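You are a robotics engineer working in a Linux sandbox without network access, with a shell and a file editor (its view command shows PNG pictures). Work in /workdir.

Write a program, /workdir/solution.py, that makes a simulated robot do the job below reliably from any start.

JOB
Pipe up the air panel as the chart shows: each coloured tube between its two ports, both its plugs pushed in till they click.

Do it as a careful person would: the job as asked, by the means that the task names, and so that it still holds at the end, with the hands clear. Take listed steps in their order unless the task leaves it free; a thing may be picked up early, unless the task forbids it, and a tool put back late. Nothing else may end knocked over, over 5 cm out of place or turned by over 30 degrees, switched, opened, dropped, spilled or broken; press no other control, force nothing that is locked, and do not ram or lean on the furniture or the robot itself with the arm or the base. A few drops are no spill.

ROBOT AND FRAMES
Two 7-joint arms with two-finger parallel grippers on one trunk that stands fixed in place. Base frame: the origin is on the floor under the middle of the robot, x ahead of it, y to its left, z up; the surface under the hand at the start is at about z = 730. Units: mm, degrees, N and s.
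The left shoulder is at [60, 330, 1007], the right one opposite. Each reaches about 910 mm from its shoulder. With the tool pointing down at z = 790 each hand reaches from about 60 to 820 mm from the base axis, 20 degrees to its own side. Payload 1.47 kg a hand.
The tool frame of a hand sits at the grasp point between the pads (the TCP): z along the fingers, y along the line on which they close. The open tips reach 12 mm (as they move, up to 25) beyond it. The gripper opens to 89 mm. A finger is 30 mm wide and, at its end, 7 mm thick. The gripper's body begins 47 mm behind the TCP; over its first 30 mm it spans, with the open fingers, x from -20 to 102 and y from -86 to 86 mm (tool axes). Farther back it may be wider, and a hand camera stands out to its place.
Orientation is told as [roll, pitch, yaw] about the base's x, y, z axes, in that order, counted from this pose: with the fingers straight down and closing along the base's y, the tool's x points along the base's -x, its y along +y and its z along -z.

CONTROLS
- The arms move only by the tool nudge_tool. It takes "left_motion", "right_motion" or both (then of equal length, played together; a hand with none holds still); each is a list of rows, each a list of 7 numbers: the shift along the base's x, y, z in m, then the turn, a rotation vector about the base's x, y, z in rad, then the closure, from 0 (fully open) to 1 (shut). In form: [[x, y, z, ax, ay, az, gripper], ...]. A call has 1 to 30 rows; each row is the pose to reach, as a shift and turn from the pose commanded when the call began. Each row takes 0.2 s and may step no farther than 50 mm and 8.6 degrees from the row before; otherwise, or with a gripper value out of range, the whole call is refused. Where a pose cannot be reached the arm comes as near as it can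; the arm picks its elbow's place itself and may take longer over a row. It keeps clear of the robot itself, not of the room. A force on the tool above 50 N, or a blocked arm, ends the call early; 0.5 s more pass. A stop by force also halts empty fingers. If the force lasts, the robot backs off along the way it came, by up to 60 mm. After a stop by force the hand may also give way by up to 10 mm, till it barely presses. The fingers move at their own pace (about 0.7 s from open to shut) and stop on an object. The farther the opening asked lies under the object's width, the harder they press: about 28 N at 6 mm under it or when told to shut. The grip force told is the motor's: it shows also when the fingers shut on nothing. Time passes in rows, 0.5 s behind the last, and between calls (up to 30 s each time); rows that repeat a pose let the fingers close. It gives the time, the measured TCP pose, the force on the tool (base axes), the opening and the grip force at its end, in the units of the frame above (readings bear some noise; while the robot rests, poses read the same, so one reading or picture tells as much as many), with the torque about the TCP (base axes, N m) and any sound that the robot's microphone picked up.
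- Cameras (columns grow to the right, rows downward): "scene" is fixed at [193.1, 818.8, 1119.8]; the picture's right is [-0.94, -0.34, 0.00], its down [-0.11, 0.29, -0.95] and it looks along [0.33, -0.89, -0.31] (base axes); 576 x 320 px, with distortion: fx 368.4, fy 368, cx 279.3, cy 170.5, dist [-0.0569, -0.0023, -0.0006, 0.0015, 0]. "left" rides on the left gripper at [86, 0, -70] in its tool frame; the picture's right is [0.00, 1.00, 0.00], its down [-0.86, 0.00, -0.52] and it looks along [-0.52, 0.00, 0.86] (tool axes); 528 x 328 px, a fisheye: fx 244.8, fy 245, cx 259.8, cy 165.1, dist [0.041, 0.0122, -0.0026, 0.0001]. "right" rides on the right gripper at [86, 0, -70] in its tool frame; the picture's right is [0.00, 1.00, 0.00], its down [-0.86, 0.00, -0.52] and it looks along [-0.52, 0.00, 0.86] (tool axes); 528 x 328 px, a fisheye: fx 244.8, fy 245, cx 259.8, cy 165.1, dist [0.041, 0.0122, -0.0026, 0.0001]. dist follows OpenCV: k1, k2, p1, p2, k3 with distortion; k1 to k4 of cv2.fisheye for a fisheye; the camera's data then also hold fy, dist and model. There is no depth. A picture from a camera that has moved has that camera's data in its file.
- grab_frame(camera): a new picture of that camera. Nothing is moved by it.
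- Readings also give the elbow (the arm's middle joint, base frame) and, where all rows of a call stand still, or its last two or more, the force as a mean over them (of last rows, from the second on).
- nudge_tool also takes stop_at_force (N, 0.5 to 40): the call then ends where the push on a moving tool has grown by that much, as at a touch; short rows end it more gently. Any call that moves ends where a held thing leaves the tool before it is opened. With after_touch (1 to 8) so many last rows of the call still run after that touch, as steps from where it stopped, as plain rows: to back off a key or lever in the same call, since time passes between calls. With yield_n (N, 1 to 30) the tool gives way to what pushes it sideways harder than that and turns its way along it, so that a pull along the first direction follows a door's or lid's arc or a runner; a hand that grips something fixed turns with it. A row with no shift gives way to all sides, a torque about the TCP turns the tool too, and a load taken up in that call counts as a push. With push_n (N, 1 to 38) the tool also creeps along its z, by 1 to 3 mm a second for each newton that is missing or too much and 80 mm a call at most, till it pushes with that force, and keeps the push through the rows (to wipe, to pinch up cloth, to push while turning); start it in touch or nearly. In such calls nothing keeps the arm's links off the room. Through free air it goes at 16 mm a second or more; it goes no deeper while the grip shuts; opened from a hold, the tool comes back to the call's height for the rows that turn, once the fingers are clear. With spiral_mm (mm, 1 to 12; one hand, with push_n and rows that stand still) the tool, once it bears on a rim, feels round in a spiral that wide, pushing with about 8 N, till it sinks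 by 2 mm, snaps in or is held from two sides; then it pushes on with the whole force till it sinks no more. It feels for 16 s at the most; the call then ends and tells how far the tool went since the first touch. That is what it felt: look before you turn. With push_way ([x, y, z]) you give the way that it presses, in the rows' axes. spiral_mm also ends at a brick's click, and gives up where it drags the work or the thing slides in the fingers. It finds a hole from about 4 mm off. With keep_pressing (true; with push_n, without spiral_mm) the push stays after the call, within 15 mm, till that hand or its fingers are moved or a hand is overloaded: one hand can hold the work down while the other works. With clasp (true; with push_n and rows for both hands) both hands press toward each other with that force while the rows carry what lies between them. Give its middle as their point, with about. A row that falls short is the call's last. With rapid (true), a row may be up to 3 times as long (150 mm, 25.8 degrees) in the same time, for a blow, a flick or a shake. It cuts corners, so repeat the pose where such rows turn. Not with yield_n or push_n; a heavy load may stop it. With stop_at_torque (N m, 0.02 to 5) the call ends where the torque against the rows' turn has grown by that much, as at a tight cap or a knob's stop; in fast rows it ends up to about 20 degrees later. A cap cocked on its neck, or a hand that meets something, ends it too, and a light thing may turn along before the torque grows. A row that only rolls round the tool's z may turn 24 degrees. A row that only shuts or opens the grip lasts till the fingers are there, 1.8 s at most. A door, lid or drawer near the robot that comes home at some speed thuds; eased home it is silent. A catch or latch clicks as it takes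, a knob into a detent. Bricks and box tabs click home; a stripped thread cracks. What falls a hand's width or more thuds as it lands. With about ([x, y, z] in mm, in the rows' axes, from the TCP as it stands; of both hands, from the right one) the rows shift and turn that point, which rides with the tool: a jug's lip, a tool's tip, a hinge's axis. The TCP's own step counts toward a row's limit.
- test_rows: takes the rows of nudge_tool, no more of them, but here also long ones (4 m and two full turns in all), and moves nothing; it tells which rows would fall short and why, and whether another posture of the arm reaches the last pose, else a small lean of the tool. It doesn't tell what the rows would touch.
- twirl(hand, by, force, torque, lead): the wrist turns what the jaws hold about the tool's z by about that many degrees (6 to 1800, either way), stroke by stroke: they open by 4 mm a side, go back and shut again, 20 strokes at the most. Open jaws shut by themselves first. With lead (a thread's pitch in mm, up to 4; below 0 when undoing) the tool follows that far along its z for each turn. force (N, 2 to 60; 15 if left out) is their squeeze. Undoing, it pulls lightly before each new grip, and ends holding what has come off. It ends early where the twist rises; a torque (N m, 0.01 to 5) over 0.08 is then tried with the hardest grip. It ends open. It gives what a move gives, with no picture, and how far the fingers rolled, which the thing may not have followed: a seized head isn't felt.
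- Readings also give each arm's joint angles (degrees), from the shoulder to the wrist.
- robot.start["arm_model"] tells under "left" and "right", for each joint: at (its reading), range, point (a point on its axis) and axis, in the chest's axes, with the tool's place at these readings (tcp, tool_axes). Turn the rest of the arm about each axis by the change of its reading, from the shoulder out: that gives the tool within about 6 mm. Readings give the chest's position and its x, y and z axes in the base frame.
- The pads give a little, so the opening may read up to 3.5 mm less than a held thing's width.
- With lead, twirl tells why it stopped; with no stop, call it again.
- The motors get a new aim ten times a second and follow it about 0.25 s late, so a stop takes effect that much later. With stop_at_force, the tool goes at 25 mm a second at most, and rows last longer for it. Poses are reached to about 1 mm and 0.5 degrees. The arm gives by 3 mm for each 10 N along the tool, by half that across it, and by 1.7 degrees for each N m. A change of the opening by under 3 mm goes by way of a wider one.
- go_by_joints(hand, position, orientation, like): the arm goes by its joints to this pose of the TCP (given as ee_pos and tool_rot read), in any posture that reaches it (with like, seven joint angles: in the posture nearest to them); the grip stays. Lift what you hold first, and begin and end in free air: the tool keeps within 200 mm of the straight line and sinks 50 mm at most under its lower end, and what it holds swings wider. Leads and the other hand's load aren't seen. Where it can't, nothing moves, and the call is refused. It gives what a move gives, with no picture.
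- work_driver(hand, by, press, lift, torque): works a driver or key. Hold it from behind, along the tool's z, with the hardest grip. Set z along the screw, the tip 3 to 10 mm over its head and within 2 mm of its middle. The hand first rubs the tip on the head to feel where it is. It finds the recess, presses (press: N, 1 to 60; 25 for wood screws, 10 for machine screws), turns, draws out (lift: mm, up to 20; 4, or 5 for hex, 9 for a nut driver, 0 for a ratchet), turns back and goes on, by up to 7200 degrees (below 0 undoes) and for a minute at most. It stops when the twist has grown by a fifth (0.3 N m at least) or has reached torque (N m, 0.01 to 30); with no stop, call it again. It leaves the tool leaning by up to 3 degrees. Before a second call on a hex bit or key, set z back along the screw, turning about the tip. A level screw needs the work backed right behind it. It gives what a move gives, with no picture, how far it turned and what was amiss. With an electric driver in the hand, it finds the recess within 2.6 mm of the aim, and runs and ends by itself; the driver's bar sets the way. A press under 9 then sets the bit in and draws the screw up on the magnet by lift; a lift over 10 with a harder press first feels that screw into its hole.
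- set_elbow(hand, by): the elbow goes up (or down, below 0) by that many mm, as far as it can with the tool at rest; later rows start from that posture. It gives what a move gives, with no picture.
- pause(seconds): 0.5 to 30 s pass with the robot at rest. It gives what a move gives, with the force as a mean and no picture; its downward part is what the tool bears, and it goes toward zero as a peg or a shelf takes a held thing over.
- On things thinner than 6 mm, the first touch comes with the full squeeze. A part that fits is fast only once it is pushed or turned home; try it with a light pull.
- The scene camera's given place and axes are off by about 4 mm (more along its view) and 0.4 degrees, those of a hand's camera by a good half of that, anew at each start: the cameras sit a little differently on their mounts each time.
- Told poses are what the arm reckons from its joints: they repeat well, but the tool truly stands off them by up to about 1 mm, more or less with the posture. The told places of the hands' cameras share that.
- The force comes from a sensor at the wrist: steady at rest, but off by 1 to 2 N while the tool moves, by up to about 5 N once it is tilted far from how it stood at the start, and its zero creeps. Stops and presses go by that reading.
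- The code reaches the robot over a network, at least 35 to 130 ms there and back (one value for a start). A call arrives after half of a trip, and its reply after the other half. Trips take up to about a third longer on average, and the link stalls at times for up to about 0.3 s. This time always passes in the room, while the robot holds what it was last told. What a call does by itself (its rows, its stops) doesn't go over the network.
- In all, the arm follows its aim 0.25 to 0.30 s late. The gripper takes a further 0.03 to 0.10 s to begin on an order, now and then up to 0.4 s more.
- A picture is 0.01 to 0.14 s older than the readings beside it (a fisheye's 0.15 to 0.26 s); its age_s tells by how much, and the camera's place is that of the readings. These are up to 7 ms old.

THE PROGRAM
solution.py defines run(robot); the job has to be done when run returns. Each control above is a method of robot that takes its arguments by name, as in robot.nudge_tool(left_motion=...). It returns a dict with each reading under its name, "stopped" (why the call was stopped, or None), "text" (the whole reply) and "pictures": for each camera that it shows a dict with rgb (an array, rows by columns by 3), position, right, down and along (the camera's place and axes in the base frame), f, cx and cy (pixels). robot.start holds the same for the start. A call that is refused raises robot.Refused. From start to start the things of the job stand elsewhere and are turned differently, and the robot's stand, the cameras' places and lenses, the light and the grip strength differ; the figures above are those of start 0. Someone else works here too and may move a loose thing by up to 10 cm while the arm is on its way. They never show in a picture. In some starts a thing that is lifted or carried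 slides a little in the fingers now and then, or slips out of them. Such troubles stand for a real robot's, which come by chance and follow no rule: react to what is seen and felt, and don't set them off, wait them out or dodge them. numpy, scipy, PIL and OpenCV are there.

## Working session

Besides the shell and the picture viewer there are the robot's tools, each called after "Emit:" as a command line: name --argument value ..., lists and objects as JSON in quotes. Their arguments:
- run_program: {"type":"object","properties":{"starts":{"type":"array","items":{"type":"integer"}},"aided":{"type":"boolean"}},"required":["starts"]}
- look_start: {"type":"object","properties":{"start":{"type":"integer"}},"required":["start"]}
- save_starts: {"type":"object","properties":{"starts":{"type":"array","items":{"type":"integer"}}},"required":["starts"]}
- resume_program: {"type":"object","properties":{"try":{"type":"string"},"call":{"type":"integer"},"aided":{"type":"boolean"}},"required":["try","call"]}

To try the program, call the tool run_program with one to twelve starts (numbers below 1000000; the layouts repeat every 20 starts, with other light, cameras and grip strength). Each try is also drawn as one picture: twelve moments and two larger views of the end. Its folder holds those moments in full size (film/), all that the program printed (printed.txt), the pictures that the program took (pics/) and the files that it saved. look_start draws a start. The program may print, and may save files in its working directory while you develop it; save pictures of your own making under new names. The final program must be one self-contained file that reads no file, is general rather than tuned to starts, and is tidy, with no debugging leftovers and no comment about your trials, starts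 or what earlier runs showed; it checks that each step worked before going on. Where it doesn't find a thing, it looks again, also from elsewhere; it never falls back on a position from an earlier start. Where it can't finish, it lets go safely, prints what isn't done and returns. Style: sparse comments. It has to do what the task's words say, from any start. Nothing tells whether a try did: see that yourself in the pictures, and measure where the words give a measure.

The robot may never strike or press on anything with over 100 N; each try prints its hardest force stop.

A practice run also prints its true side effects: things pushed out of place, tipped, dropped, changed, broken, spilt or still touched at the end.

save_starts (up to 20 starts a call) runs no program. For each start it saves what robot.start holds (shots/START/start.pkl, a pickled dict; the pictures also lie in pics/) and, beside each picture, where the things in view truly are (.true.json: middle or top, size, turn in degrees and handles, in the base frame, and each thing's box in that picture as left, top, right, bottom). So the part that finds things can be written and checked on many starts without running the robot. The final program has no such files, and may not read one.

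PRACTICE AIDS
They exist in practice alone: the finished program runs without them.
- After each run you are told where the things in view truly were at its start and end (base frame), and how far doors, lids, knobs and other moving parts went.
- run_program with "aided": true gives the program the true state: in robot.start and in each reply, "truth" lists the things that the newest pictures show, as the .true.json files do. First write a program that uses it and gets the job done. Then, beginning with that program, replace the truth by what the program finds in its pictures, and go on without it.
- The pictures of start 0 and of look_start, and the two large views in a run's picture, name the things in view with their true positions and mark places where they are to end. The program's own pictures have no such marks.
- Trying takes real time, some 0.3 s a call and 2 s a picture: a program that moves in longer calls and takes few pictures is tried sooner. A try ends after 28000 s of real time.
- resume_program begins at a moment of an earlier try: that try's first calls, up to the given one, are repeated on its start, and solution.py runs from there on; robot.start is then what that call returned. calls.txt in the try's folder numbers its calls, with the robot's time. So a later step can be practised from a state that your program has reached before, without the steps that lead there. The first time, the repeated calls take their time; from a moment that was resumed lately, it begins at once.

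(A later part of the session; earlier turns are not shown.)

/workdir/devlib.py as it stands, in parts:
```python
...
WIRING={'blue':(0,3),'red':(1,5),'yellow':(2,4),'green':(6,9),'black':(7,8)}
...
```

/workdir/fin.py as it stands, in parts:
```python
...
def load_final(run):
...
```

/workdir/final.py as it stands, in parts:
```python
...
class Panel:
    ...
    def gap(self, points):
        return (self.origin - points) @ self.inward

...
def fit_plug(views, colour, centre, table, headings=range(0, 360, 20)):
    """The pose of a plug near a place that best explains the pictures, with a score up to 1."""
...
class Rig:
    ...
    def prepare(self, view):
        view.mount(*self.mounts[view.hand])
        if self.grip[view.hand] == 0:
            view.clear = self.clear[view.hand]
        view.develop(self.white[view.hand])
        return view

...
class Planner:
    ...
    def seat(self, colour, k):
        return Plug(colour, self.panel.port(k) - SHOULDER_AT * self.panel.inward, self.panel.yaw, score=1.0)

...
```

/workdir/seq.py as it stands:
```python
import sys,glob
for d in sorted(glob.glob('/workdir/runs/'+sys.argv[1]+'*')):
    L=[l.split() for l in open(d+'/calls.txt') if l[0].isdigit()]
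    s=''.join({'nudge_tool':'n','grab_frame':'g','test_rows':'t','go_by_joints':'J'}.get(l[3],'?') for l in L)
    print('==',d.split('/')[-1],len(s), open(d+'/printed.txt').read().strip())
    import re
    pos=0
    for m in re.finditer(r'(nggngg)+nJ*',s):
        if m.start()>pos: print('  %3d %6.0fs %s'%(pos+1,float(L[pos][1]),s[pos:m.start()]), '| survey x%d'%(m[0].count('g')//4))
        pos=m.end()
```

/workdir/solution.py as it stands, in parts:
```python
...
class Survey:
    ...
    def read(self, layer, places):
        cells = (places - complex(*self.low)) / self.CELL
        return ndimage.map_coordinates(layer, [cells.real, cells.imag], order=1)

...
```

Emit:
run_program --starts '[914620,125771,236898,347913,458029,569152,670262,781383,892404,103517,214639,325746]' --aided false

```text
start 914620: the program ran to its end; ended at 870 s after 395 calls; force stops 0; side effects: none; picture: runs/037_start914620/film.png
truly, at the start (base frame, mm): blue air tube middle [421.0, 26.0, 735.0]; blue plug middle [547.0, 61.0, 736.0], turned -92.0 degrees; blue plug middle [551.0, -22.0, 737.0], turned -92.0 degrees; red air tube middle [456.0, -377.0, 733.0]; red plug middle [556.0, -286.0, 736.0], turned -67.0 degrees; red plug middle [591.0, -369.0, 736.0], turned -67.0 degrees; yellow air tube middle [310.0, 295.0, 730.0]; yellow plug middle [430.0, 355.0, 736.0], turned -82.0 degrees; yellow plug middle [442.0, 267.0, 736.0], turned -82.0 degrees; green air tube middle [458.0, 32.0, 734.0]; green plug middle [561.0, 123.0, 736.0], turned -67.0 degrees; green plug middle [591.0, 37.0, 736.0], turned -68.0 degrees; black air tube middle [421.0, -186.0, 733.0]; black plug middle [501.0, -77.0, 736.0], turned -56.0 degrees; black plug middle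 [551.0, -152.0, 736.0], turned -56.0 degrees
truly, at the end (base frame, mm): blue air tube middle [519.0, 187.0, 753.0]; blue plug middle [624.0, 330.0, 775.0], turned -90.0 degrees; blue plug middle [624.0, 45.0, 775.0], turned -90.0 degrees; red air tube middle [518.0, 103.0, 757.0]; red plug middle [624.0, 245.0, 775.0], turned -90.0 degrees; red plug middle [624.0, -40.0, 774.0], turned -91.0 degrees; yellow air tube middle [502.0, 74.0, 751.0]; yellow plug middle [624.0, 140.0, 775.0], turned -90.0 degrees; yellow plug middle [624.0, 0.0, 775.0], turned -90.0 degrees; green air tube middle [511.0, -198.0, 757.0]; green plug middle [624.0, -320.0, 775.0], turned 90.0 degrees; green plug middle [624.0, -80.0, 775.0], turned 90.0 degrees; black air tube middle [500.0, -161.0, 752.0]; black plug middle [624.0, -120.0, 775.0], turned -90.0 degrees; black plug middle [624.0, -190.0, 775.0], turned -90.0 degrees

start 125771: the program ran to its end; ended at 1162 s after 537 calls; force stops 0; side effects: none; picture: runs/037_start125771/film.png
truly, at the start (base frame, mm): blue air tube middle [358.0, -100.0, 734.0]; blue plug middle [468.0, -22.0, 736.0], turned -74.0 degrees; blue plug middle [492.0, -109.0, 736.0], turned -76.0 degrees; red air tube middle [306.0, -169.0, 735.0]; red plug middle [425.0, -105.0, 736.0], turned -81.0 degrees; red plug middle [440.0, -194.0, 736.0], turned -81.0 degrees; yellow air tube middle [398.0, 283.0, 733.0]; yellow plug middle [530.0, 311.0, 736.0], turned -98.0 degrees; yellow plug middle [519.0, 221.0, 736.0], turned -97.0 degrees; green air tube middle [299.0, 187.0, 733.0]; green plug middle [431.0, 214.0, 736.0], turned -98.0 degrees; green plug middle [419.0, 125.0, 736.0], turned -98.0 degrees; black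 air tube middle [352.0, -93.0, 735.0]; black plug middle [488.0, -68.0, 736.0], turned -99.0 degrees; black plug middle [467.0, -159.0, 736.0], turned -97.0 degrees
truly, at the end (base frame, mm): blue air tube middle [473.0, 243.0, 753.0]; blue plug middle [574.0, 380.0, 775.0], turned -90.0 degrees; blue plug middle [574.0, 95.0, 775.0], turned -90.0 degrees; red air tube middle [468.0, 152.0, 754.0]; red plug middle [574.0, 295.0, 774.0], turned -90.0 degrees; red plug middle [574.0, 10.0, 775.0], turned -90.0 degrees; yellow air tube middle [452.0, 125.0, 748.0]; yellow plug middle [574.0, 190.0, 774.0], turned -90.0 degrees; yellow plug middle [574.0, 50.0, 774.0], turned -90.0 degrees; green air tube middle [461.0, -152.0, 755.0]; green plug middle [574.0, -270.0, 774.0], turned 90.0 degrees; green plug middle [574.0, -30.0, 775.0], turned 90.0 degrees; black air tube middle [452.0, -91.0, 750.0]; black plug middle [574.0, -70.0, 774.0], turned -90.0 degrees; black plug middle [574.0, -140.0, 774.0], turned -90.0 degrees

start 236898: the program ran to its end; ended at 1040 s after 478 calls; force stops 0; side effects: none; picture: runs/037_start236898/film.png
truly, at the start (base frame, mm): blue air tube middle [441.0, -1.0, 733.0]; blue plug middle [537.0, 94.0, 736.0], turned -65.0 degrees; blue plug middle [576.0, 13.0, 736.0], turned -65.0 degrees; red air tube middle [315.0, -154.0, 730.0]; red plug middle [434.0, -91.0, 737.0], turned -81.0 degrees; red plug middle [447.0, -179.0, 736.0], turned -82.0 degrees; yellow air tube middle [433.0, 360.0, 733.0]; yellow plug middle [549.0, 430.0, 736.0], turned -78.0 degrees; yellow plug middle [567.0, 342.0, 736.0], turned -78.0 degrees; green air tube middle [457.0, 230.0, 733.0]; green plug middle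 [585.0, 273.0, 736.0], turned -91.0 degrees; green plug middle [584.0, 183.0, 736.0], turned -91.0 degrees; black air tube middle [390.0, -71.0, 735.0]; black plug middle [456.0, 35.0, 736.0], turned -56.0 degrees; black plug middle [506.0, -40.0, 736.0], turned -56.0 degrees
truly, at the end (base frame, mm): blue air tube middle [521.0, 236.0, 750.0]; blue plug middle [624.0, 380.0, 775.0], turned -90.0 degrees; blue plug middle [624.0, 95.0, 775.0], turned -90.0 degrees; red air tube middle [520.0, 154.0, 754.0]; red plug middle [624.0, 295.0, 774.0], turned -90.0 degrees; red plug middle [624.0, 10.0, 775.0], turned -90.0 degrees; yellow air tube middle [501.0, 122.0, 752.0]; yellow plug middle [624.0, 190.0, 775.0], turned -90.0 degrees; yellow plug middle [624.0, 50.0, 775.0], turned -90.0 degrees; green air tube middle [512.0, -154.0, 750.0]; green plug middle [624.0, -30.0, 774.0], turned -90.0 degrees; green plug middle [624.0, -270.0, 775.0], turned -90.0 degrees; black air tube middle [515.0, -116.0, 751.0]; black plug middle [624.0, -70.0, 775.0], turned -90.0 degrees; black plug middle [624.0, -140.0, 775.0], turned -90.0 degrees

start 347913: the program ran to its end; ended at 1112 s after 513 calls; force stops 0; side effects: none; picture: runs/037_start347913/film.png
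truly, at the start (base frame, mm): blue air tube middle [332.0, -37.0, 733.0]; blue plug middle [431.0, 56.0, 736.0], turned -66.0 degrees; blue plug middle [467.0, -26.0, 736.0], turned -66.0 degrees; red air tube middle [264.0, -220.0, 733.0]; red plug middle [369.0, -136.0, 736.0], turned -71.0 degrees; red plug middle [399.0, -221.0, 736.0], turned -71.0 degrees; yellow air tube middle [290.0, 309.0, 734.0]; yellow plug middle [398.0, 391.0, 736.0], turned -72.0 degrees; yellow plug middle [426.0, 305.0, 737.0], turned -73.0 degrees; green air tube middle [366.0, 242.0, 733.0]; green plug middle [495.0, 283.0, 736.0], turned -92.0 degrees; green plug middle [492.0, 193.0, 736.0], turned -92.0 degrees; black air tube middle [253.0, -41.0, 733.0]; black plug middle [358.0, 41.0, 736.0], turned -76.0 degrees; black plug middle [388.0, -43.0, 736.0], turned -68.0 degrees
truly, at the end (base frame, mm): blue air tube middle [420.0, 237.0, 751.0]; blue plug middle [524.0, 380.0, 775.0], turned -90.0 degrees; blue plug middle [524.0, 95.0, 774.0], turned -90.0 degrees; red air tube middle [423.0, 146.0, 757.0]; red plug middle [523.0, 10.0, 775.0], turned 90.0 degrees; red plug middle [524.0, 295.0, 775.0], turned 90.0 degrees; yellow air tube middle [402.0, 127.0, 750.0]; yellow plug middle [524.0, 190.0, 775.0], turned -90.0 degrees; yellow plug middle [524.0, 50.0, 775.0], turned -90.0 degrees; green air tube middle [412.0, -149.0, 752.0]; green plug middle [524.0, -30.0, 774.0], turned -90.0 degrees; green plug middle [524.0, -270.0, 774.0], turned -90.0 degrees; black air tube middle [400.0, -103.0, 749.0]; black plug middle [524.0, -70.0, 775.0], turned -90.0 degrees; black plug middle [524.0, -140.0, 775.0], turned -90.0 degrees

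start 458029: the program ran to its end; ended at 772 s after 369 calls; force stops 0; side effects: none; picture: runs/037_start458029/film.png
truly, at the start (base frame, mm): blue air tube middle [388.0, -21.0, 733.0]; blue plug middle [476.0, 81.0, 736.0], turned -60.0 degrees; blue plug middle [521.0, 3.0, 736.0], turned -60.0 degrees; red air tube middle [288.0, -262.0, 732.0]; red plug middle [412.0, -208.0, 736.0], turned -86.0 degrees; red plug middle [418.0, -298.0, 736.0], turned -86.0 degrees; yellow air tube middle [356.0, 333.0, 734.0]; yellow plug middle [478.0, 376.0, 736.0], turned -91.0 degrees; yellow plug middle [489.0, 289.0, 736.0], turned -92.0 degrees; green air tube middle [323.0, 276.0, 734.0]; green plug middle [449.0, 249.0, 737.0], turned -126.0 degrees; green plug middle [409.0, 162.0, 736.0], turned -123.0 degrees; black air tube middle [399.0, -131.0, 733.0]; black plug middle [507.0, -51.0, 736.0], turned -73.0 degrees; black plug middle [534.0, -137.0, 736.0], turned -73.0 degrees
truly, at the end (base frame, mm): blue air tube middle [469.0, 236.0, 753.0]; blue plug middle [574.0, 380.0, 775.0], turned -89.0 degrees; blue plug middle [574.0, 95.0, 775.0], turned -90.0 degrees; red air tube middle [468.0, 152.0, 756.0]; red plug middle [574.0, 295.0, 775.0], turned -90.0 degrees; red plug middle [574.0, 10.0, 775.0], turned -90.0 degrees; yellow air tube middle [453.0, 112.0, 750.0]; yellow plug middle [574.0, 190.0, 775.0], turned -90.0 degrees; yellow plug middle [574.0, 50.0, 775.0], turned -90.0 degrees; green air tube middle [460.0, -152.0, 757.0]; green plug middle [572.0, -270.0, 774.0], turned 90.0 degrees; green plug middle [574.0, -30.0, 775.0], turned 90.0 degrees; black air tube middle [450.0, -112.0, 752.0]; black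 plug middle [574.0, -70.0, 775.0], turned -90.0 degrees; black plug middle [574.0, -140.0, 775.0], turned -90.0 degrees

start 569152: the program ran to its end; ended at 692 s after 336 calls; force stops 0; side effects: none; picture: runs/037_start569152/film.png
truly, at the start (base frame, mm): blue air tube middle [298.0, -7.0, 733.0]; blue plug middle [434.0, -7.0, 736.0], turned -104.0 degrees; blue plug middle [403.0, -91.0, 736.0], turned -111.0 degrees; red air tube middle [351.0, -418.0, 733.0]; red plug middle [469.0, -352.0, 736.0], turned -80.0 degrees; red plug middle [484.0, -441.0, 736.0], turned -80.0 degrees; yellow air tube middle [331.0, 310.0, 733.0]; yellow plug middle [464.0, 290.0, 736.0], turned -118.0 degrees; yellow plug middle [422.0, 210.0, 736.0], turned -118.0 degrees; green air tube middle [278.0, 69.0, 735.0]; green plug middle [389.0, 146.0, 736.0], turned -74.0 degrees; green plug middle [412.0, 60.0, 736.0], turned -77.0 degrees; black air tube middle [337.0, -205.0, 733.0]; black plug middle [454.0, -139.0, 736.0], turned -80.0 degrees; black plug middle [470.0, -228.0, 736.0], turned -80.0 degrees; tube chart middle [776.0, 8.0, 863.0], turned -80.0 degrees
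truly, at the end (base frame, mm): blue air tube middle [419.0, 137.0, 753.0]; blue plug middle [524.0, 280.0, 775.0], turned -90.0 degrees; blue plug middle [524.0, -5.0, 775.0], turned -90.0 degrees; red air tube middle [418.0, 52.0, 756.0]; red plug middle [524.0, 195.0, 775.0], turned -90.0 degrees; red plug middle [524.0, -90.0, 775.0], turned -90.0 degrees; yellow air tube middle [402.0, 19.0, 750.0]; yellow plug middle [524.0, 90.0, 775.0], turned -90.0 degrees; yellow plug middle [524.0, -50.0, 775.0], turned -90.0 degrees; green air tube middle [411.0, -251.0, 752.0]; green plug middle [524.0, -130.0, 775.0], turned -90.0 degrees; green plug middle [524.0, -370.0, 775.0], turned -90.0 degrees; black air tube middle [400.0, -211.0, 752.0]; black plug middle [524.0, -170.0, 775.0], turned -90.0 degrees; black plug middle [524.0, -240.0, 775.0], turned -90.0 degrees

start 670262: the program ran to its end; ended at 726 s after 335 calls; force stops 0; side effects: none; picture: runs/037_start670262/film.png
truly, at the start (base frame, mm): blue air tube middle [393.0, -11.0, 736.0]; blue plug middle [527.0, -15.0, 736.0], turned -113.0 degrees; blue plug middle [492.0, -98.0, 736.0], turned -113.0 degrees; red air tube middle [269.0, -387.0, 731.0]; red plug middle [381.0, -312.0, 736.0], turned -76.0 degrees; red plug middle [403.0, -399.0, 736.0], turned -76.0 degrees; yellow air tube middle [362.0, 148.0, 733.0]; yellow plug middle [479.0, 202.0, 736.0], turned -83.0 degrees; yellow plug middle [498.0, 113.0, 736.0], turned -83.0 degrees; green air tube middle [307.0, 27.0, 733.0]; green plug middle [392.0, 145.0, 737.0], turned -54.0 degrees; green plug middle [446.0, 26.0, 736.0], turned -68.0 degrees; black air tube middle [323.0, -203.0, 733.0]; black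 plug middle [454.0, -169.0, 736.0], turned -95.0 degrees; black plug middle [446.0, -259.0, 736.0], turned -95.0 degrees
truly, at the end (base frame, mm): blue air tube middle [470.0, 136.0, 754.0]; blue plug middle [574.0, 280.0, 775.0], turned -90.0 degrees; blue plug middle [574.0, -5.0, 775.0], turned -90.0 degrees; red air tube middle [468.0, 52.0, 755.0]; red plug middle [574.0, 195.0, 775.0], turned -90.0 degrees; red plug middle [574.0, -90.0, 775.0], turned -90.0 degrees; yellow air tube middle [453.0, 26.0, 748.0]; yellow plug middle [574.0, 90.0, 775.0], turned -90.0 degrees; yellow plug middle [574.0, -50.0, 775.0], turned -90.0 degrees; green air tube middle [461.0, -253.0, 753.0]; green plug middle [574.0, -130.0, 775.0], turned -90.0 degrees; green plug middle [574.0, -370.0, 775.0], turned -90.0 degrees; black air tube middle [461.0, -236.0, 752.0]; black plug middle [574.0, -170.0, 775.0], turned -90.0 degrees; black plug middle [574.0, -240.0, 775.0], turned -90.0 degrees

start 781383: the program ran to its end; ended at 811 s after 367 calls; force stops 0; side effects: none; picture: runs/037_start781383/film.png
truly, at the start (base frame, mm): blue air tube middle [330.0, -32.0, 734.0]; blue plug middle [456.0, 9.0, 736.0], turned -86.0 degrees; blue plug middle [460.0, -79.0, 736.0], turned -96.0 degrees; red air tube middle [286.0, -315.0, 732.0]; red plug middle [393.0, -233.0, 736.0], turned -72.0 degrees; red plug middle [421.0, -318.0, 736.0], turned -72.0 degrees; yellow air tube middle [363.0, 329.0, 733.0]; yellow plug middle [498.0, 337.0, 736.0], turned -106.0 degrees; yellow plug middle [474.0, 251.0, 736.0], turned -106.0 degrees; green air tube middle [270.0, 51.0, 733.0]; green plug middle [370.0, 157.0, 736.0], turned -52.0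 degrees; green plug middle [391.0, 69.0, 736.0], turned -59.0 degrees; black air tube middle [397.0, -61.0, 733.0]; black plug middle [535.0, -72.0, 736.0], turned -112.0 degrees; black plug middle [491.0, -153.0, 736.0], turned -111.0 degrees
truly, at the end (base frame, mm): blue air tube middle [470.0, 186.0, 754.0]; blue plug middle [574.0, 330.0, 775.0], turned -90.0 degrees; blue plug middle [574.0, 45.0, 775.0], turned -90.0 degrees; red air tube middle [468.0, 101.0, 755.0]; red plug middle [574.0, 245.0, 775.0], turned -90.0 degrees; red plug middle [574.0, -40.0, 775.0], turned -90.0 degrees; yellow air tube middle [452.0, 76.0, 749.0]; yellow plug middle [574.0, 140.0, 775.0], turned -90.0 degrees; yellow plug middle [574.0, 0.0, 775.0], turned -90.0 degrees; green air tube middle [460.0, -200.0, 755.0]; green plug middle [574.0, -80.0, 775.0], turned -90.0 degrees; green plug middle [574.0, -320.0, 775.0], turned -91.0 degrees; black air tube middle [451.0, -152.0, 750.0]; black plug middle [574.0, -120.0, 775.0], turned -90.0 degrees; black plug middle [574.0, -190.0, 775.0], turned -90.0 degrees

start 892404: the program ran to its end; ended at 772 s after 354 calls; force stops 0; side effects: none; picture: runs/037_start892404/film.png
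truly, at the start (base frame, mm): blue air tube middle [334.0, 28.0, 734.0]; blue plug middle [467.0, 47.0, 736.0], turned -102.0 degrees; blue plug middle [450.0, -42.0, 736.0], turned -102.0 degrees; red air tube middle [370.0, -247.0, 733.0]; red plug middle [503.0, -226.0, 736.0], turned -101.0 degrees; red plug middle [486.0, -315.0, 736.0], turned -101.0 degrees; yellow air tube middle [376.0, 401.0, 733.0]; yellow plug middle [510.0, 381.0, 736.0], turned -118.0 degrees; yellow plug middle [467.0, 302.0, 736.0], turned -118.0 degrees; green air tube middle [371.0, 225.0, 733.0]; green plug middle [505.0, 210.0, 736.0], turned -116.0 degrees; green plug middle [466.0, 129.0, 736.0], turned -116.0 degrees; black air tube middle [410.0, -38.0, 733.0]; black plug middle [542.0, -13.0, 736.0], turned -99.0 degrees; black plug middle [529.0, -102.0, 736.0], turned -99.0 degrees
truly, at the end (base frame, mm): blue air tube middle [470.0, 238.0, 752.0]; blue plug middle [574.0, 380.0, 775.0], turned -90.0 degrees; blue plug middle [574.0, 95.0, 775.0], turned -90.0 degrees; red air tube middle [469.0, 153.0, 753.0]; red plug middle [574.0, 295.0, 775.0], turned -90.0 degrees; red plug middle [574.0, 10.0, 775.0], turned -90.0 degrees; yellow air tube middle [451.0, 124.0, 752.0]; yellow plug middle [574.0, 190.0, 775.0], turned -90.0 degrees; yellow plug middle [574.0, 50.0, 775.0], turned -90.0 degrees; green air tube middle [460.0, -151.0, 755.0]; green plug middle [574.0, -30.0, 775.0], turned -89.0 degrees; green plug middle [574.0, -270.0, 775.0], turned -90.0 degrees; black air tube middle [450.0, -101.0, 750.0]; black plug middle [574.0, -70.0, 775.0], turned -90.0 degrees; black plug middle [574.0, -140.0, 775.0], turned -90.0 degrees

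start 103517: the program ran to its end; ended at 742 s after 350 calls; force stops 0; side effects: none; picture: runs/037_start103517/film.png
truly, at the start (base frame, mm): blue air tube middle [422.0, 44.0, 734.0]; blue plug middle [510.0, 147.0, 736.0], turned -59.0 degrees; blue plug middle [555.0, 69.0, 736.0], turned -64.0 degrees; red air tube middle [385.0, -103.0, 734.0]; red plug middle [514.0, -62.0, 736.0], turned -93.0 degrees; red plug middle [511.0, -152.0, 736.0], turned -92.0 degrees; yellow air tube middle [437.0, 510.0, 733.0]; yellow plug middle [570.0, 484.0, 736.0], turned -121.0 degrees; yellow plug middle [524.0, 406.0, 736.0], turned -121.0 degrees; green air tube middle [322.0, 107.0, 731.0]; green plug middle [437.0, 177.0, 736.0], turned -78.0 degrees; green plug middle [456.0, 91.0, 737.0], turned -78.0 degrees; black air tube middle [452.0, -41.0, 734.0]; black plug middle [589.0, -28.0, 736.0], turned -105.0 degrees; black plug middle [564.0, -114.0, 736.0], turned -102.0 degrees
truly, at the end (base frame, mm): blue air tube middle [519.0, 286.0, 754.0]; blue plug middle [624.0, 430.0, 775.0], turned -90.0 degrees; blue plug middle [624.0, 145.0, 775.0], turned -90.0 degrees; red air tube middle [519.0, 205.0, 754.0]; red plug middle [624.0, 345.0, 775.0], turned -90.0 degrees; red plug middle [624.0, 60.0, 775.0], turned -90.0 degrees; yellow air tube middle [501.0, 167.0, 751.0]; yellow plug middle [624.0, 240.0, 775.0], turned -90.0 degrees; yellow plug middle [624.0, 100.0, 775.0], turned -90.0 degrees; green air tube middle [511.0, -101.0, 752.0]; green plug middle [624.0, 20.0, 775.0], turned -90.0 degrees; green plug middle [624.0, -220.0, 775.0], turned -90.0 degrees; black air tube middle [500.0, -63.0, 751.0]; black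 plug middle [624.0, -20.0, 775.0], turned -90.0 degrees; black plug middle [624.0, -90.0, 775.0], turned -90.0 degrees

start 214639: the program ran to its end; ended at 826 s after 387 calls; force stops 0; side effects: none; picture: runs/037_start214639/film.png
truly, at the start (base frame, mm): blue air tube middle [449.0, 32.0, 733.0]; blue plug middle [552.0, 119.0, 736.0], turned -69.0 degrees; blue plug middle [584.0, 35.0, 736.0], turned -69.0 degrees; red air tube middle [406.0, -220.0, 733.0]; red plug middle [532.0, -172.0, 736.0], turned -89.0 degrees; red plug middle [534.0, -262.0, 736.0], turned -89.0 degrees; yellow air tube middle [492.0, 500.0, 733.0]; yellow plug middle [627.0, 493.0, 736.0], turned -112.0 degrees; yellow plug middle [593.0, 410.0, 736.0], turned -112.0 degrees; green air tube middle [413.0, 167.0, 733.0]; green plug middle [510.0, 261.0, 736.0], turned -65.0 degrees; green plug middle [547.0, 180.0, 736.0], turned -65.0 degrees; black air tube middle [502.0, -122.0, 736.0]; black plug middle [603.0, -39.0, 736.0], turned -68.0 degrees; black plug middle [637.0, -122.0, 736.0], turned -68.0 degrees
truly, at the end (base frame, mm): blue air tube middle [569.0, 286.0, 753.0]; blue plug middle [674.0, 430.0, 775.0], turned -90.0 degrees; blue plug middle [674.0, 145.0, 775.0], turned -90.0 degrees; red air tube middle [568.0, 201.0, 757.0]; red plug middle [674.0, 345.0, 775.0], turned -90.0 degrees; red plug middle [674.0, 60.0, 775.0], turned -90.0 degrees; yellow air tube middle [553.0, 181.0, 749.0]; yellow plug middle [674.0, 240.0, 775.0], turned -90.0 degrees; yellow plug middle [674.0, 100.0, 775.0], turned -90.0 degrees; green air tube middle [561.0, -99.0, 751.0]; green plug middle [674.0, 20.0, 775.0], turned -90.0 degrees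; green plug middle [672.0, -220.0, 775.0], turned -90.0 degrees; black air tube middle [552.0, -44.0, 753.0]; black plug middle [674.0, -20.0, 775.0], turned -90.0 degrees; black plug middle [674.0, -90.0, 775.0], turned -90.0 degrees

start 325746: the program ran to its end; ended at 728 s after 335 calls; force stops 0; side effects: none; picture: runs/037_start325746/film.png
truly, at the start (base frame, mm): blue air tube middle [397.0, 16.0, 733.0]; blue plug middle [532.0, 21.0, 736.0], turned -104.0 degrees; blue plug middle [505.0, -65.0, 736.0], turned -107.0 degrees; red air tube middle [342.0, -253.0, 732.0]; red plug middle [477.0, -253.0, 736.0], turned -109.0 degrees; red plug middle [448.0, -338.0, 736.0], turned -109.0 degrees; yellow air tube middle [340.0, 317.0, 732.0]; yellow plug middle [462.0, 376.0, 736.0], turned -83.0 degrees; yellow plug middle [472.0, 288.0, 736.0], turned -83.0 degrees; green air tube middle [384.0, 99.0, 735.0]; green plug middle [489.0, 195.0, 736.0], turned -61.0 degrees; green plug middle [507.0, 114.0, 736.0], turned -58.0 degrees; black air tube middle [444.0, -151.0, 733.0]; black plug middle [574.0, -113.0, 736.0], turned -93.0 degrees; black plug middle [569.0, -203.0, 736.0], turned -93.0 degrees
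truly, at the end (base frame, mm): blue air tube middle [520.0, 190.0, 753.0]; blue plug middle [624.0, 330.0, 775.0], turned -90.0 degrees; blue plug middle [624.0, 45.0, 775.0], turned -90.0 degrees; red air tube middle [518.0, 102.0, 755.0]; red plug middle [624.0, 245.0, 775.0], turned -90.0 degrees; red plug middle [624.0, -40.0, 775.0], turned -90.0 degrees; yellow air tube middle [504.0, 86.0, 749.0]; yellow plug middle [624.0, 140.0, 775.0], turned -90.0 degrees; yellow plug middle [624.0, 0.0, 775.0], turned -90.0 degrees; green air tube middle [510.0, -200.0, 755.0]; green plug middle [624.0, -80.0, 775.0], turned -90.0 degrees; green plug middle [624.0, -320.0, 775.0], turned -90.0 degrees; black air tube middle [500.0, -162.0, 750.0]; black plug middle [624.0, -120.0, 775.0], turned -90.0 degrees; black plug middle [624.0, -190.0, 775.0], turned -90.0 degrees
```

```bash
cd /workdir; for d in runs/037_*; do echo -n "$(wc -c < $d/printed.txt) "; done; echo; python seq.py 037_start458029; python seq.py 037_start214639; python seq.py 037_start347913; cat > t26.py <<'EOF'
from fin import *
for run in sys.argv[1:]:
    rig,p,S,ld=load_final(run)
    print(run)
    for c,f in S[1:]:
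        views=[rig.prepare(ld(x)) for x in f]; row=[]
        for col,ks in WIRING.items():
            for k in ks:
                st=seat(p,col,k); s=fit_plug(views,col,st.centre,p.table,[st.heading])
                ok=s is not None and s.score>0.3 and np.linalg.norm(s.centre-st.centre)<5
                row.append('%s%d:%s'%(col[:3],k,'%5.1f'%(p.gap(s.centre)-12) if ok else '    -'))
        print('%4d'%c,' '.join(row))
EOF
python t26.py 037_start458029 037_start214639 037_start347913
```

```text
0 0 0 0 0 0 0 0 0 0 0 0 
== 037_start458029 369 
    1      2s nJJgg | survey x1
   13     19s ggnng | survey x1
   25     42s tngngnnnnnnnnnnnngnnnnnnnn | survey x1
   58    122s tngngnnnnnnnngnnnnnnnnn | survey x1
   88    179s tngngnnnnnnnnnnnngnnnnnnnn | survey x1
  121    262s tngngnnnnnnnngnnnnnnnn | survey x1
  150    313s tngngnnnnnnnnnnnngnnnnnnnn | survey x1
  183    402s tngngnnnnnnnngnnnnnnnn | survey x1
  212    448s tngngnnnnnnnnnnnngnnnnnnnn | survey x1
  245    529s tngngnnnnnnnngnnnnnnnn | survey x1
  274    576s tnnnnnnnnnnnn | survey x3
  307    646s tngngnnnnnnnnnnnngnnnnnnnn | survey x1
  341    725s tngngnnnnnnnngnnnnnnnn | survey x1
== 037_start214639 387 
    1      3s nJJgg | survey x1
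   13     19s ggnJng | survey x1
   27     45s tngngnnnnnnnnnnnngnnnnnnnn | survey x1
   60    125s tngngnnnnnnnngnnnnnnnn | survey x1
   89    176s tngngnnnnnnnnnnnngnnnnnnnn | survey x1
  124    258s tngngnnnnnnnngnnnnnnnn | survey x1
  154    309s tngngnnnnnnnnnnnngnnnnnnnn | survey x1
  188    402s tngngnnnnnnnngnnnnnnnn | survey x1
  218    451s tngngnnnnnnnnnnnngnnnnngnnnnngnnnnnnnnn | survey x1
  265    552s tngngnnnnnnnngnnnnnnnn | survey x1
  295    606s tngngnnnnnnnnnnnnnnn | survey x1
  323    688s tngngnnnnnnnnnnnngnnnnnnnn | survey x1
  357    775s tngngnnnnnnnngnnnnnnnnn | survey x1
== 037_start347913 513 
    1      2s nJJgg | survey x1
   13     22s ggnng | survey x1
   25     44s tngngnnnnnnnnnnnngnnnnnnnn | survey x1
   58    123s tngngnnnnnnnngnnnnnnnn | survey x1
   87    175s tngngnnnnnnnnnnnngnnnnnnnn | survey x1
  120    255s tngngnnnnnnnngnnnnnnnn | survey x1
  149    304s tngngnnnnnnnnnnnngnnnnnnnn | survey x1
  182    392s tngngnnnnnnnngnnnnnnnn | survey x1
  211    442s tngngnnnnnnnnnnnngnnnnnnnn | survey x1
  244    535s tngngnnnnnnnngnnnnnnnnn | survey x3
  286    603s tnnnnnnnnnnnn | survey x1
  306    656s tngngnnnnnnnnnnn | survey x1
  329    723s tngngnnnnnnnnnnnngnnnnnnnn | survey x1
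  362    799s tnnnnnnnnnnnn | survey x1
  382    843s tngngnnnnnnnngnnnnnnnn | survey x1
  411    894s nnnnnnnnnnnnnnnnnnnnnnnnnnnnnnnnnnnnnnnnnnnnnnnnnnnnnnnnnnnnnnnnnnnnnnnnnnnnnnnnnnnnnnnnnnnnnnnn | survey x1
037_start458029
  24 blu0:    - blu3:    - red1:    - red5:    - yel2:    - yel4:    - gre6:    - gre9:    - bla7:    - bla8:    -
  57 blu0:    - blu3:    - red1:    - red5:    - yel2:    - yel4:    - gre6:    - gre9:    - bla7: -1.0 bla8:    -
  87 blu0:    - blu3:    - red1:    - red5:    - yel2:    - yel4:    - gre6:    - gre9:    - bla7:  0.2 bla8: -0.8
 120 blu0:    - blu3:    - red1:    - red5:    - yel2:  0.1 yel4:    - gre6:    - gre9:    - bla7: -0.1 bla8: -0.9
 149 blu0:    - blu3:    - red1:    - red5:    - yel2: -0.8 yel4:  0.0 gre6:    - gre9:    - bla7: -0.4 bla8: -0.1
 182 blu0:    - blu3:  0.4 red1:    - red5:    - yel2:  0.4 yel4:  0.4 gre6:    - gre9:    - bla7: -0.3 bla8: -0.4
 211 blu0: -0.6 blu3: -0.3 red1:    - red5:    - yel2: -0.5 yel4: -0.1 gre6:    - gre9:    - bla7: -0.6 bla8: -1.0
 244 blu0: -0.5 blu3:  0.4 red1: -1.2 red5:    - yel2:  0.1 yel4:  0.3 gre6:    - gre9:    - bla7: -0.7 bla8: -0.0
 273 blu0: -1.4 blu3: -0.1 red1: -1.7 red5: -1.1 yel2:  1.1 yel4: -0.0 gre6:    - gre9:    - bla7: -0.9 bla8: -0.7
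 306 blu0: -1.2 blu3: -0.2 red1: -1.6 red5:  0.0 yel2: -0.6 yel4: -0.1 gre6:    - gre9:    - bla7: -0.5 bla8:  0.0
 340 blu0: -0.1 blu3: -0.2 red1: -0.9 red5: -0.8 yel2: -0.2 yel4: -0.2 gre6:    - gre9:  0.9 bla7: -0.6 bla8: -1.5
 369 blu0: -1.2 blu3: -0.7 red1: -1.9 red5: -1.0 yel2: -0.6 yel4: -0.7 gre6: -0.9 gre9:  1.1 bla7: -1.7 bla8: -1.4
037_start214639
  26 blu0:    - blu3:    - red1:    - red5:    - yel2:    - yel4:    - gre6:    - gre9:    - bla7:    - bla8:    -
  59 blu0:    - blu3:    - red1:    - red5:    - yel2:    - yel4:    - gre6:    - gre9:    - bla7: -1.3 bla8:    -
  88 blu0:    - blu3:    - red1:    - red5:    - yel2:    - yel4:    - gre6:    - gre9:    - bla7: -1.1 bla8: -1.0
 123 blu0:    - blu3:    - red1:    - red5:    - yel2:    - yel4: -0.5 gre6:    - gre9:    - bla7: -1.4 bla8: -2.2
 153 blu0:    - blu3:    - red1:    - red5:    - yel2: -2.1 yel4: -0.5 gre6:    - gre9:    - bla7: -1.6 bla8: -1.2
 187 blu0:    - blu3: -0.5 red1:    - red5:    - yel2: -2.1 yel4: -0.6 gre6:    - gre9:    - bla7: -1.7 bla8: -1.8
 217 blu0:  0.1 blu3: -0.2 red1:    - red5:    - yel2: -1.5 yel4: -0.1 gre6:    - gre9:    - bla7: -1.6 bla8: -1.2
 264 blu0: -1.0 blu3: -0.5 red1:    - red5:    - yel2: -1.2 yel4: -0.5 gre6:    - gre9:  0.8 bla7: -2.0 bla8: -1.3
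 294 blu0: -0.7 blu3: -0.2 red1:    - red5:    - yel2: -1.6 yel4: -0.2 gre6: -0.3 gre9:  2.0 bla7: -1.5 bla8: -1.2
 322 blu0: -0.8 blu3: -0.3 red1:    - red5:    - yel2: -1.4 yel4: -0.3 gre6: -0.3 gre9:  1.7 bla7: -1.2 bla8: -1.4
 356 blu0:  0.2 blu3:  0.2 red1:    - red5: -0.7 yel2: -1.8 yel4:  0.0 gre6:  0.6 gre9:  1.3 bla7: -0.9 bla8: -1.5
 387 blu0: -0.2 blu3: -0.5 red1: -0.5 red5: -1.1 yel2: -2.2 yel4: -0.5 gre6: -0.4 gre9:  1.0 bla7: -1.0 bla8: -1.3
037_start347913
  24 blu0:    - blu3:    - red1:    - red5:    - yel2:    - yel4:    - gre6:    - gre9:    - bla7:    - bla8:    -
  57 blu0: -0.4 blu3:    - red1:    - red5:    - yel2:    - yel4:    - gre6:    - gre9:    - bla7:    - bla8:    -
  86 blu0: -1.1 blu3: -0.7 red1:    - red5:    - yel2:    - yel4:    - gre6:    - gre9:    - bla7:    - bla8:    -
 119 blu0: -0.7 blu3: -0.4 red1:    - red5:    - yel2:    - yel4:    - gre6:    - gre9:    - bla7:    - bla8: -1.6
 148 blu0: -1.0 blu3: -0.6 red1:    - red5:    - yel2:    - yel4:    - gre6:    - gre9:    - bla7: -1.4 bla8: -1.6
 181 blu0: -0.7 blu3: -0.6 red1:    - red5:    - yel2: -1.9 yel4:    - gre6:    - gre9:    - bla7: -1.3 bla8: -1.1
 210 blu0: -1.0 blu3: -0.1 red1:    - red5:    - yel2: -1.0 yel4: -0.3 gre6:    - gre9:    - bla7: -0.9 bla8: -1.0
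 243 blu0: -0.8 blu3:  0.0 red1:    - red5:    - yel2: -1.2 yel4: -0.2 gre6: -0.9 gre9:    - bla7: -0.8 bla8: -1.2
 285 blu0: -0.7 blu3:  0.0 red1:    - red5:    - yel2:  2.0 yel4: -0.6 gre6: -0.1 gre9: -1.2 bla7: -1.6 bla8: -2.8
 305 blu0: -1.0 blu3: -0.2 red1:    - red5:    - yel2: -1.4 yel4: -0.4 gre6: -0.8 gre9: -1.3 bla7: -0.9 bla8: -1.1
 328 blu0: -0.4 blu3: -0.0 red1:    - red5:    - yel2: -1.4 yel4: -0.3 gre6: -0.6 gre9: -1.2 bla7: -1.6 bla8: -0.7
 361 blu0: -1.0 blu3: -0.3 red1: -1.2 red5:    - yel2: -1.1 yel4: -0.3 gre6: -0.7 gre9: -0.4 bla7: -1.3 bla8: -1.1
 381 blu0: -0.7 blu3: -0.7 red1: -1.2 red5:    - yel2: -2.0 yel4: -0.6 gre6: -0.8 gre9: -1.1 bla7: -1.4 bla8: -1.3
 410 blu0: -1.5 blu3: -0.2 red1: -1.3 red5: -0.6 yel2: -1.1 yel4: -0.5 gre6: -0.7 gre9: -1.0 bla7: -1.4 bla8: -1.4
 513 blu0: -1.1 blu3: -0.4 red1: -1.6 red5: -0.6 yel2: -1.5 yel4: -0.6 gre6: -0.4 gre9: -0.4 bla7: -1.4 bla8: -1.5
```

```bash
cd /workdir && sed -n 322,334p runs/037_start458029/calls.txt; cat > probe.py <<'EOF'
import numpy as np
H='right'
def run(robot):
    def tell(tag,r):
        t=robot.grab_frame(camera=H)
        g=[(x['centre'],x['yaw'],x.get('tilt')) for x in t.get('truth',[]) if x['name']=='green plug' and x['centre'][2]>765]
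        print(tag,r[H+'_ee_pos'],r[H+'_tool_rot'],'F',r[H+'_wrist_force'],'T',r[H+'_wrist_torque'],'w',r[H+'_width'],r.get('heard'),(r.get('stopped') or '')[:40],'|',g)
        return r
    def nudge(by,count,hold,grip=1.0,**o):
        rows=[[*(np.array(by)*min((k+1)/count,1)/1000).tolist(),0,0,0,grip] for k in range(count+hold)]
        return robot.nudge_tool(**{H+'_motion':rows},**o)
    r=tell('start',robot.start)
    for push in (13,2):
        r=tell('bed %d'%push,nudge([0.45*(push+r[H+'_wrist_force'][0]),0,0],3,2))
    r=tell('open',nudge([0,0,0],1,2,grip=1-24/89))
    r=tell('rise',nudge([0,0,85],3,1,grip=1-24/89,stop_at_force=4))
EOF
cp probe.py solution.py
```

```text
322 692.6 s nudge_tool
323 694.2 s nudge_tool
324 694.3 s grab_frame
325 695.5 s nudge_tool
326 696.5 s nudge_tool
327 699.5 s nudge_tool
328 701.0 s nudge_tool
329 702.6 s nudge_tool
330 703.9 s nudge_tool
331 708.1 s nudge_tool
332 710.1 s nudge_tool
333 712.2 s nudge_tool
334 712.3 s grab_frame
```

Emit:
resume_program --try "037_start458029" --call 327 --aided true

```text
start 458029: the program ran to its end; ended at 708 s after 9 calls; force stops 0; side effects: none; picture: runs/038_start458029/film.png
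truly, at the start (base frame, mm): blue air tube middle [388.0, -21.0, 733.0]; blue plug middle [476.0, 81.0, 736.0], turned -60.0 degrees; blue plug middle [521.0, 3.0, 736.0], turned -60.0 degrees; red air tube middle [288.0, -262.0, 732.0]; red plug middle [412.0, -208.0, 736.0], turned -86.0 degrees; red plug middle [418.0, -298.0, 736.0], turned -86.0 degrees; yellow air tube middle [356.0, 333.0, 734.0]; yellow plug middle [478.0, 376.0, 736.0], turned -91.0 degrees; yellow plug middle [489.0, 289.0, 736.0], turned -92.0 degrees; green air tube middle [323.0, 276.0, 734.0]; green plug middle [449.0, 249.0, 737.0], turned -126.0 degrees; green plug middle [409.0, 162.0, 736.0], turned -123.0 degrees; black air tube middle [399.0, -131.0, 733.0]; black plug middle [507.0, -51.0, 736.0], turned -73.0 degrees; black plug middle [534.0, -137.0, 736.0], turned -73.0 degrees
truly, at the end (base frame, mm): blue air tube middle [469.0, 236.0, 753.0]; blue plug middle [574.0, 380.0, 775.0], turned -89.0 degrees; blue plug middle [574.0, 95.0, 775.0], turned -90.0 degrees; red air tube middle [468.0, 152.0, 756.0]; red plug middle [574.0, 295.0, 775.0], turned -90.0 degrees; red plug middle [574.0, 10.0, 775.0], turned -90.0 degrees; yellow air tube middle [453.0, 112.0, 750.0]; yellow plug middle [574.0, 190.0, 775.0], turned -90.0 degrees; yellow plug middle [574.0, 50.0, 775.0], turned -90.0 degrees; green air tube middle [409.0, -176.0, 744.0]; green plug middle [572.0, -270.0, 774.0], turned 90.0 degrees; green plug middle [433.0, 6.0, 737.0], turned 134.0 degrees; black air tube middle [450.0, -112.0, 752.0]; black plug middle [574.0, -70.0, 775.0], turned -90.0 degrees; black plug middle [574.0, -140.0, 775.0], turned -90.0 degrees; ear defenders middle [860.0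, -500.0, 771.0], turned -78.0 degrees
start [565.4, -270.4, 792.8] [0.1, 0.8, 0.3] F [1.7, 0.9, -3.4] T [-0.1, -0.15, 0.01] w 12.4 snap stopped in row 12 (right hand): the forc | [([572.0, -270.0, 774.0], 90.0, 93)]
bed 13 [565.5, -270.3, 792.9] [-0.3, 1.0, 0.3] F [-11.0, -0.5, 1.1] T [-0.1, -0.11, -0.02] w 12.4 None  | [([572.0, -270.0, 774.0], 90.0, 92)]
bed 2 [565.4, -270.3, 792.8] [-0.1, 0.6, 0.3] F [-3.9, 1.5, -3.5] T [-0.07, -0.09, 0.02] w 12.4 None  | [([572.0, -270.0, 774.0], 90.0, 93)]
open [566.0, -270.5, 794.7] [0.3, 0.4, 0.3] F [-1.5, 0.1, -1.2] T [-0.06, -0.21, 0.0] w 24.4 None  | [([572.0, -270.0, 774.0], 90.0, 92)]
rise [565.3, -270.6, 879.2] [0.3, 0.3, 0.3] F [-1.5, 0.3, -1.1] T [-0.08, -0.21, 0.01] w 24.4 None  | [([572.0, -270.0, 774.0], 90.0, 92)]
```

```bash
cd /workdir && cp sol_v10.py solution.py; d=runs/$(ls -t runs | head -1); echo $d; cat $d/printed.txt
```

```text
runs/038_start458029
start [565.4, -270.4, 792.8] [0.1, 0.8, 0.3] F [1.7, 0.9, -3.4] T [-0.1, -0.15, 0.01] w 12.4 snap stopped in row 12 (right hand): the forc | [([572.0, -270.0, 774.0], 90.0, 93)]
bed 13 [565.5, -270.3, 792.9] [-0.3, 1.0, 0.3] F [-11.0, -0.5, 1.1] T [-0.1, -0.11, -0.02] w 12.4 None  | [([572.0, -270.0, 774.0], 90.0, 92)]
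bed 2 [565.4, -270.3, 792.8] [-0.1, 0.6, 0.3] F [-3.9, 1.5, -3.5] T [-0.07, -0.09, 0.02] w 12.4 None  | [([572.0, -270.0, 774.0], 90.0, 93)]
open [566.0, -270.5, 794.7] [0.3, 0.4, 0.3] F [-1.5, 0.1, -1.2] T [-0.06, -0.21, 0.0] w 24.4 None  | [([572.0, -270.0, 774.0], 90.0, 92)]
rise [565.3, -270.6, 879.2] [0.3, 0.3, 0.3] F [-1.5, 0.3, -1.1] T [-0.08, -0.21, 0.01] w 24.4 None  | [([572.0, -270.0, 774.0], 90.0, 92)]
```

```bash
cd /workdir && python - <<'EOF'
s=open('probe.py').read()
head=s[:s.index("    r=tell('start'")]
open('probe_head.py','w').write(head)
open('solution.py','w').write(head+'''    r=tell('start',robot.start)
    for push in (13,18,23,28,33,2):
        r=tell('bed %d'%push,nudge([0.45*(push+r[H+'_wrist_force'][0]),0,0],3,2))
    r=tell('open',nudge([0,0,0],1,2,grip=1-24/89))
    r=tell('rise',nudge([0,0,85],3,1,grip=1-24/89,stop_at_force=4))
''')
EOF
```

```text
(no output)
```

Emit:
resume_program --try "037_start458029" --call 327 --aided true

```text
start 458029: the program ran to its end; ended at 715 s after 17 calls; force stops 0; side effects: none; picture: runs/039_start458029/film.png
truly, at the start (base frame, mm): blue air tube middle [388.0, -21.0, 733.0]; blue plug middle [476.0, 81.0, 736.0], turned -60.0 degrees; blue plug middle [521.0, 3.0, 736.0], turned -60.0 degrees; red air tube middle [288.0, -262.0, 732.0]; red plug middle [412.0, -208.0, 736.0], turned -86.0 degrees; red plug middle [418.0, -298.0, 736.0], turned -86.0 degrees; yellow air tube middle [356.0, 333.0, 734.0]; yellow plug middle [478.0, 376.0, 736.0], turned -91.0 degrees; yellow plug middle [489.0, 289.0, 736.0], turned -92.0 degrees; green air tube middle [323.0, 276.0, 734.0]; green plug middle [449.0, 249.0, 737.0], turned -126.0 degrees; green plug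 middle [409.0, 162.0, 736.0], turned -123.0 degrees; black air tube middle [399.0, -131.0, 733.0]; black plug middle [507.0, -51.0, 736.0], turned -73.0 degrees; black plug middle [534.0, -137.0, 736.0], turned -73.0 degrees
truly, at the end (base frame, mm): blue air tube middle [469.0, 236.0, 753.0]; blue plug middle [574.0, 380.0, 775.0], turned -89.0 degrees; blue plug middle [574.0, 95.0, 775.0], turned -90.0 degrees; red air tube middle [468.0, 152.0, 756.0]; red plug middle [574.0, 295.0, 775.0], turned -90.0 degrees; red plug middle [574.0, 10.0, 775.0], turned -90.0 degrees; yellow air tube middle [453.0, 112.0, 750.0]; yellow plug middle [574.0, 190.0, 775.0], turned -90.0 degrees; yellow plug middle [574.0, 50.0, 775.0], turned -90.0 degrees; green air tube middle [410.0, -176.0, 744.0]; green plug middle [574.0, -270.0, 774.0], turned 89.0 degrees; green plug middle [433.0, 6.0, 737.0], turned 134.0 degrees; black air tube middle [450.0, -112.0, 752.0]; black plug middle [574.0, -70.0, 775.0], turned -90.0 degrees; black plug middle [574.0, -140.0, 775.0], turned -90.0 degrees; ear defenders middle [860.0, -500.0, 771.0], turned -78.0 degrees
start [565.4, -270.4, 792.8] [0.1, 0.8, 0.3] F [1.7, 0.9, -3.4] T [-0.1, -0.15, 0.01] w 12.4 snap stopped in row 12 (right hand): the forc | [([572.0, -270.0, 774.0], 90.0, 93)]
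bed 13 [565.5, -270.3, 792.9] [-0.3, 1.0, 0.3] F [-11.0, -0.5, 1.1] T [-0.1, -0.11, -0.02] w 12.4 None  | [([572.0, -270.0, 774.0], 90.0, 92)]
bed 18 [566.7, -270.3, 793.0] [-0.3, 1.2, 0.3] F [-14.3, -1.6, 2.7] T [-0.1, -0.01, -0.05] w 12.4 None  | [([574.0, -270.0, 774.0], 90.0, 92)]
bed 23 [567.0, -270.3, 793.2] [-0.4, 1.7, 0.3] F [-24.3, -2.1, 7.2] T [-0.16, 0.1, -0.07] w 12.4 None  | [([574.0, -270.0, 774.0], 90.0, 92)]
bed 28 [567.1, -270.2, 793.3] [-0.5, 1.9, 0.3] F [-27.1, -2.8, 8.7] T [-0.16, 0.14, -0.09] w 12.4 None  | [([574.0, -270.0, 774.0], 90.0, 92)]
bed 33 [567.4, -270.1, 793.2] [-0.5, 2.2, 0.3] F [-32.0, -2.9, 10.5] T [-0.2, 0.21, -0.1] w 12.4 None  | [([574.0, -270.0, 774.0], 90.0, 92)]
bed 2 [566.6, -270.4, 792.6] [-0.1, 0.7, 0.2] F [-4.2, -0.4, -2.4] T [-0.11, -0.02, -0.02] w 12.4 None  | [([574.0, -270.0, 774.0], 89.0, 93)]
open [568.0, -270.6, 794.1] [0.3, 0.4, 0.2] F [-1.2, 0.4, -1.0] T [-0.1, -0.18, 0.0] w 24.4 None  | [([574.0, -270.0, 774.0], 89.0, 92)]
rise [567.5, -270.1, 879.3] [0.3, 0.4, 0.2] F [-1.6, 0.2, -1.4] T [-0.07, -0.22, 0.01] w 24.4 None  | [([574.0, -270.0, 774.0], 89.0, 92)]
```

```bash
cd /workdir && d=runs/$(ls -t runs | head -1); echo $d; cat $d/printed.txt; cat probe_head.py - > solution.py <<'EOF'
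    r=tell('start',robot.start)
    r=tell('open',nudge([0,0,0],1,2,grip=1-20/89))
    r=tell('shut',nudge([0,0,0],1,2))
    for push in (13,20,2):
        r=tell('bed %d'%push,nudge([0.45*(push+r[H+'_wrist_force'][0]),0,0],3,2))
    r=tell('open',nudge([0,0,0],1,2,grip=1-24/89))
    r=tell('rise',nudge([0,0,85],3,1,grip=1-24/89,stop_at_force=4))
EOF
```

```text
runs/039_start458029
start [565.4, -270.4, 792.8] [0.1, 0.8, 0.3] F [1.7, 0.9, -3.4] T [-0.1, -0.15, 0.01] w 12.4 snap stopped in row 12 (right hand): the forc | [([572.0, -270.0, 774.0], 90.0, 93)]
bed 13 [565.5, -270.3, 792.9] [-0.3, 1.0, 0.3] F [-11.0, -0.5, 1.1] T [-0.1, -0.11, -0.02] w 12.4 None  | [([572.0, -270.0, 774.0], 90.0, 92)]
bed 18 [566.7, -270.3, 793.0] [-0.3, 1.2, 0.3] F [-14.3, -1.6, 2.7] T [-0.1, -0.01, -0.05] w 12.4 None  | [([574.0, -270.0, 774.0], 90.0, 92)]
bed 23 [567.0, -270.3, 793.2] [-0.4, 1.7, 0.3] F [-24.3, -2.1, 7.2] T [-0.16, 0.1, -0.07] w 12.4 None  | [([574.0, -270.0, 774.0], 90.0, 92)]
bed 28 [567.1, -270.2, 793.3] [-0.5, 1.9, 0.3] F [-27.1, -2.8, 8.7] T [-0.16, 0.14, -0.09] w 12.4 None  | [([574.0, -270.0, 774.0], 90.0, 92)]
bed 33 [567.4, -270.1, 793.2] [-0.5, 2.2, 0.3] F [-32.0, -2.9, 10.5] T [-0.2, 0.21, -0.1] w 12.4 None  | [([574.0, -270.0, 774.0], 90.0, 92)]
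bed 2 [566.6, -270.4, 792.6] [-0.1, 0.7, 0.2] F [-4.2, -0.4, -2.4] T [-0.11, -0.02, -0.02] w 12.4 None  | [([574.0, -270.0, 774.0], 89.0, 93)]
open [568.0, -270.6, 794.1] [0.3, 0.4, 0.2] F [-1.2, 0.4, -1.0] T [-0.1, -0.18, 0.0] w 24.4 None  | [([574.0, -270.0, 774.0], 89.0, 92)]
rise [567.5, -270.1, 879.3] [0.3, 0.4, 0.2] F [-1.6, 0.2, -1.4] T [-0.07, -0.22, 0.01] w 24.4 None  | [([574.0, -270.0, 774.0], 89.0, 92)]
```

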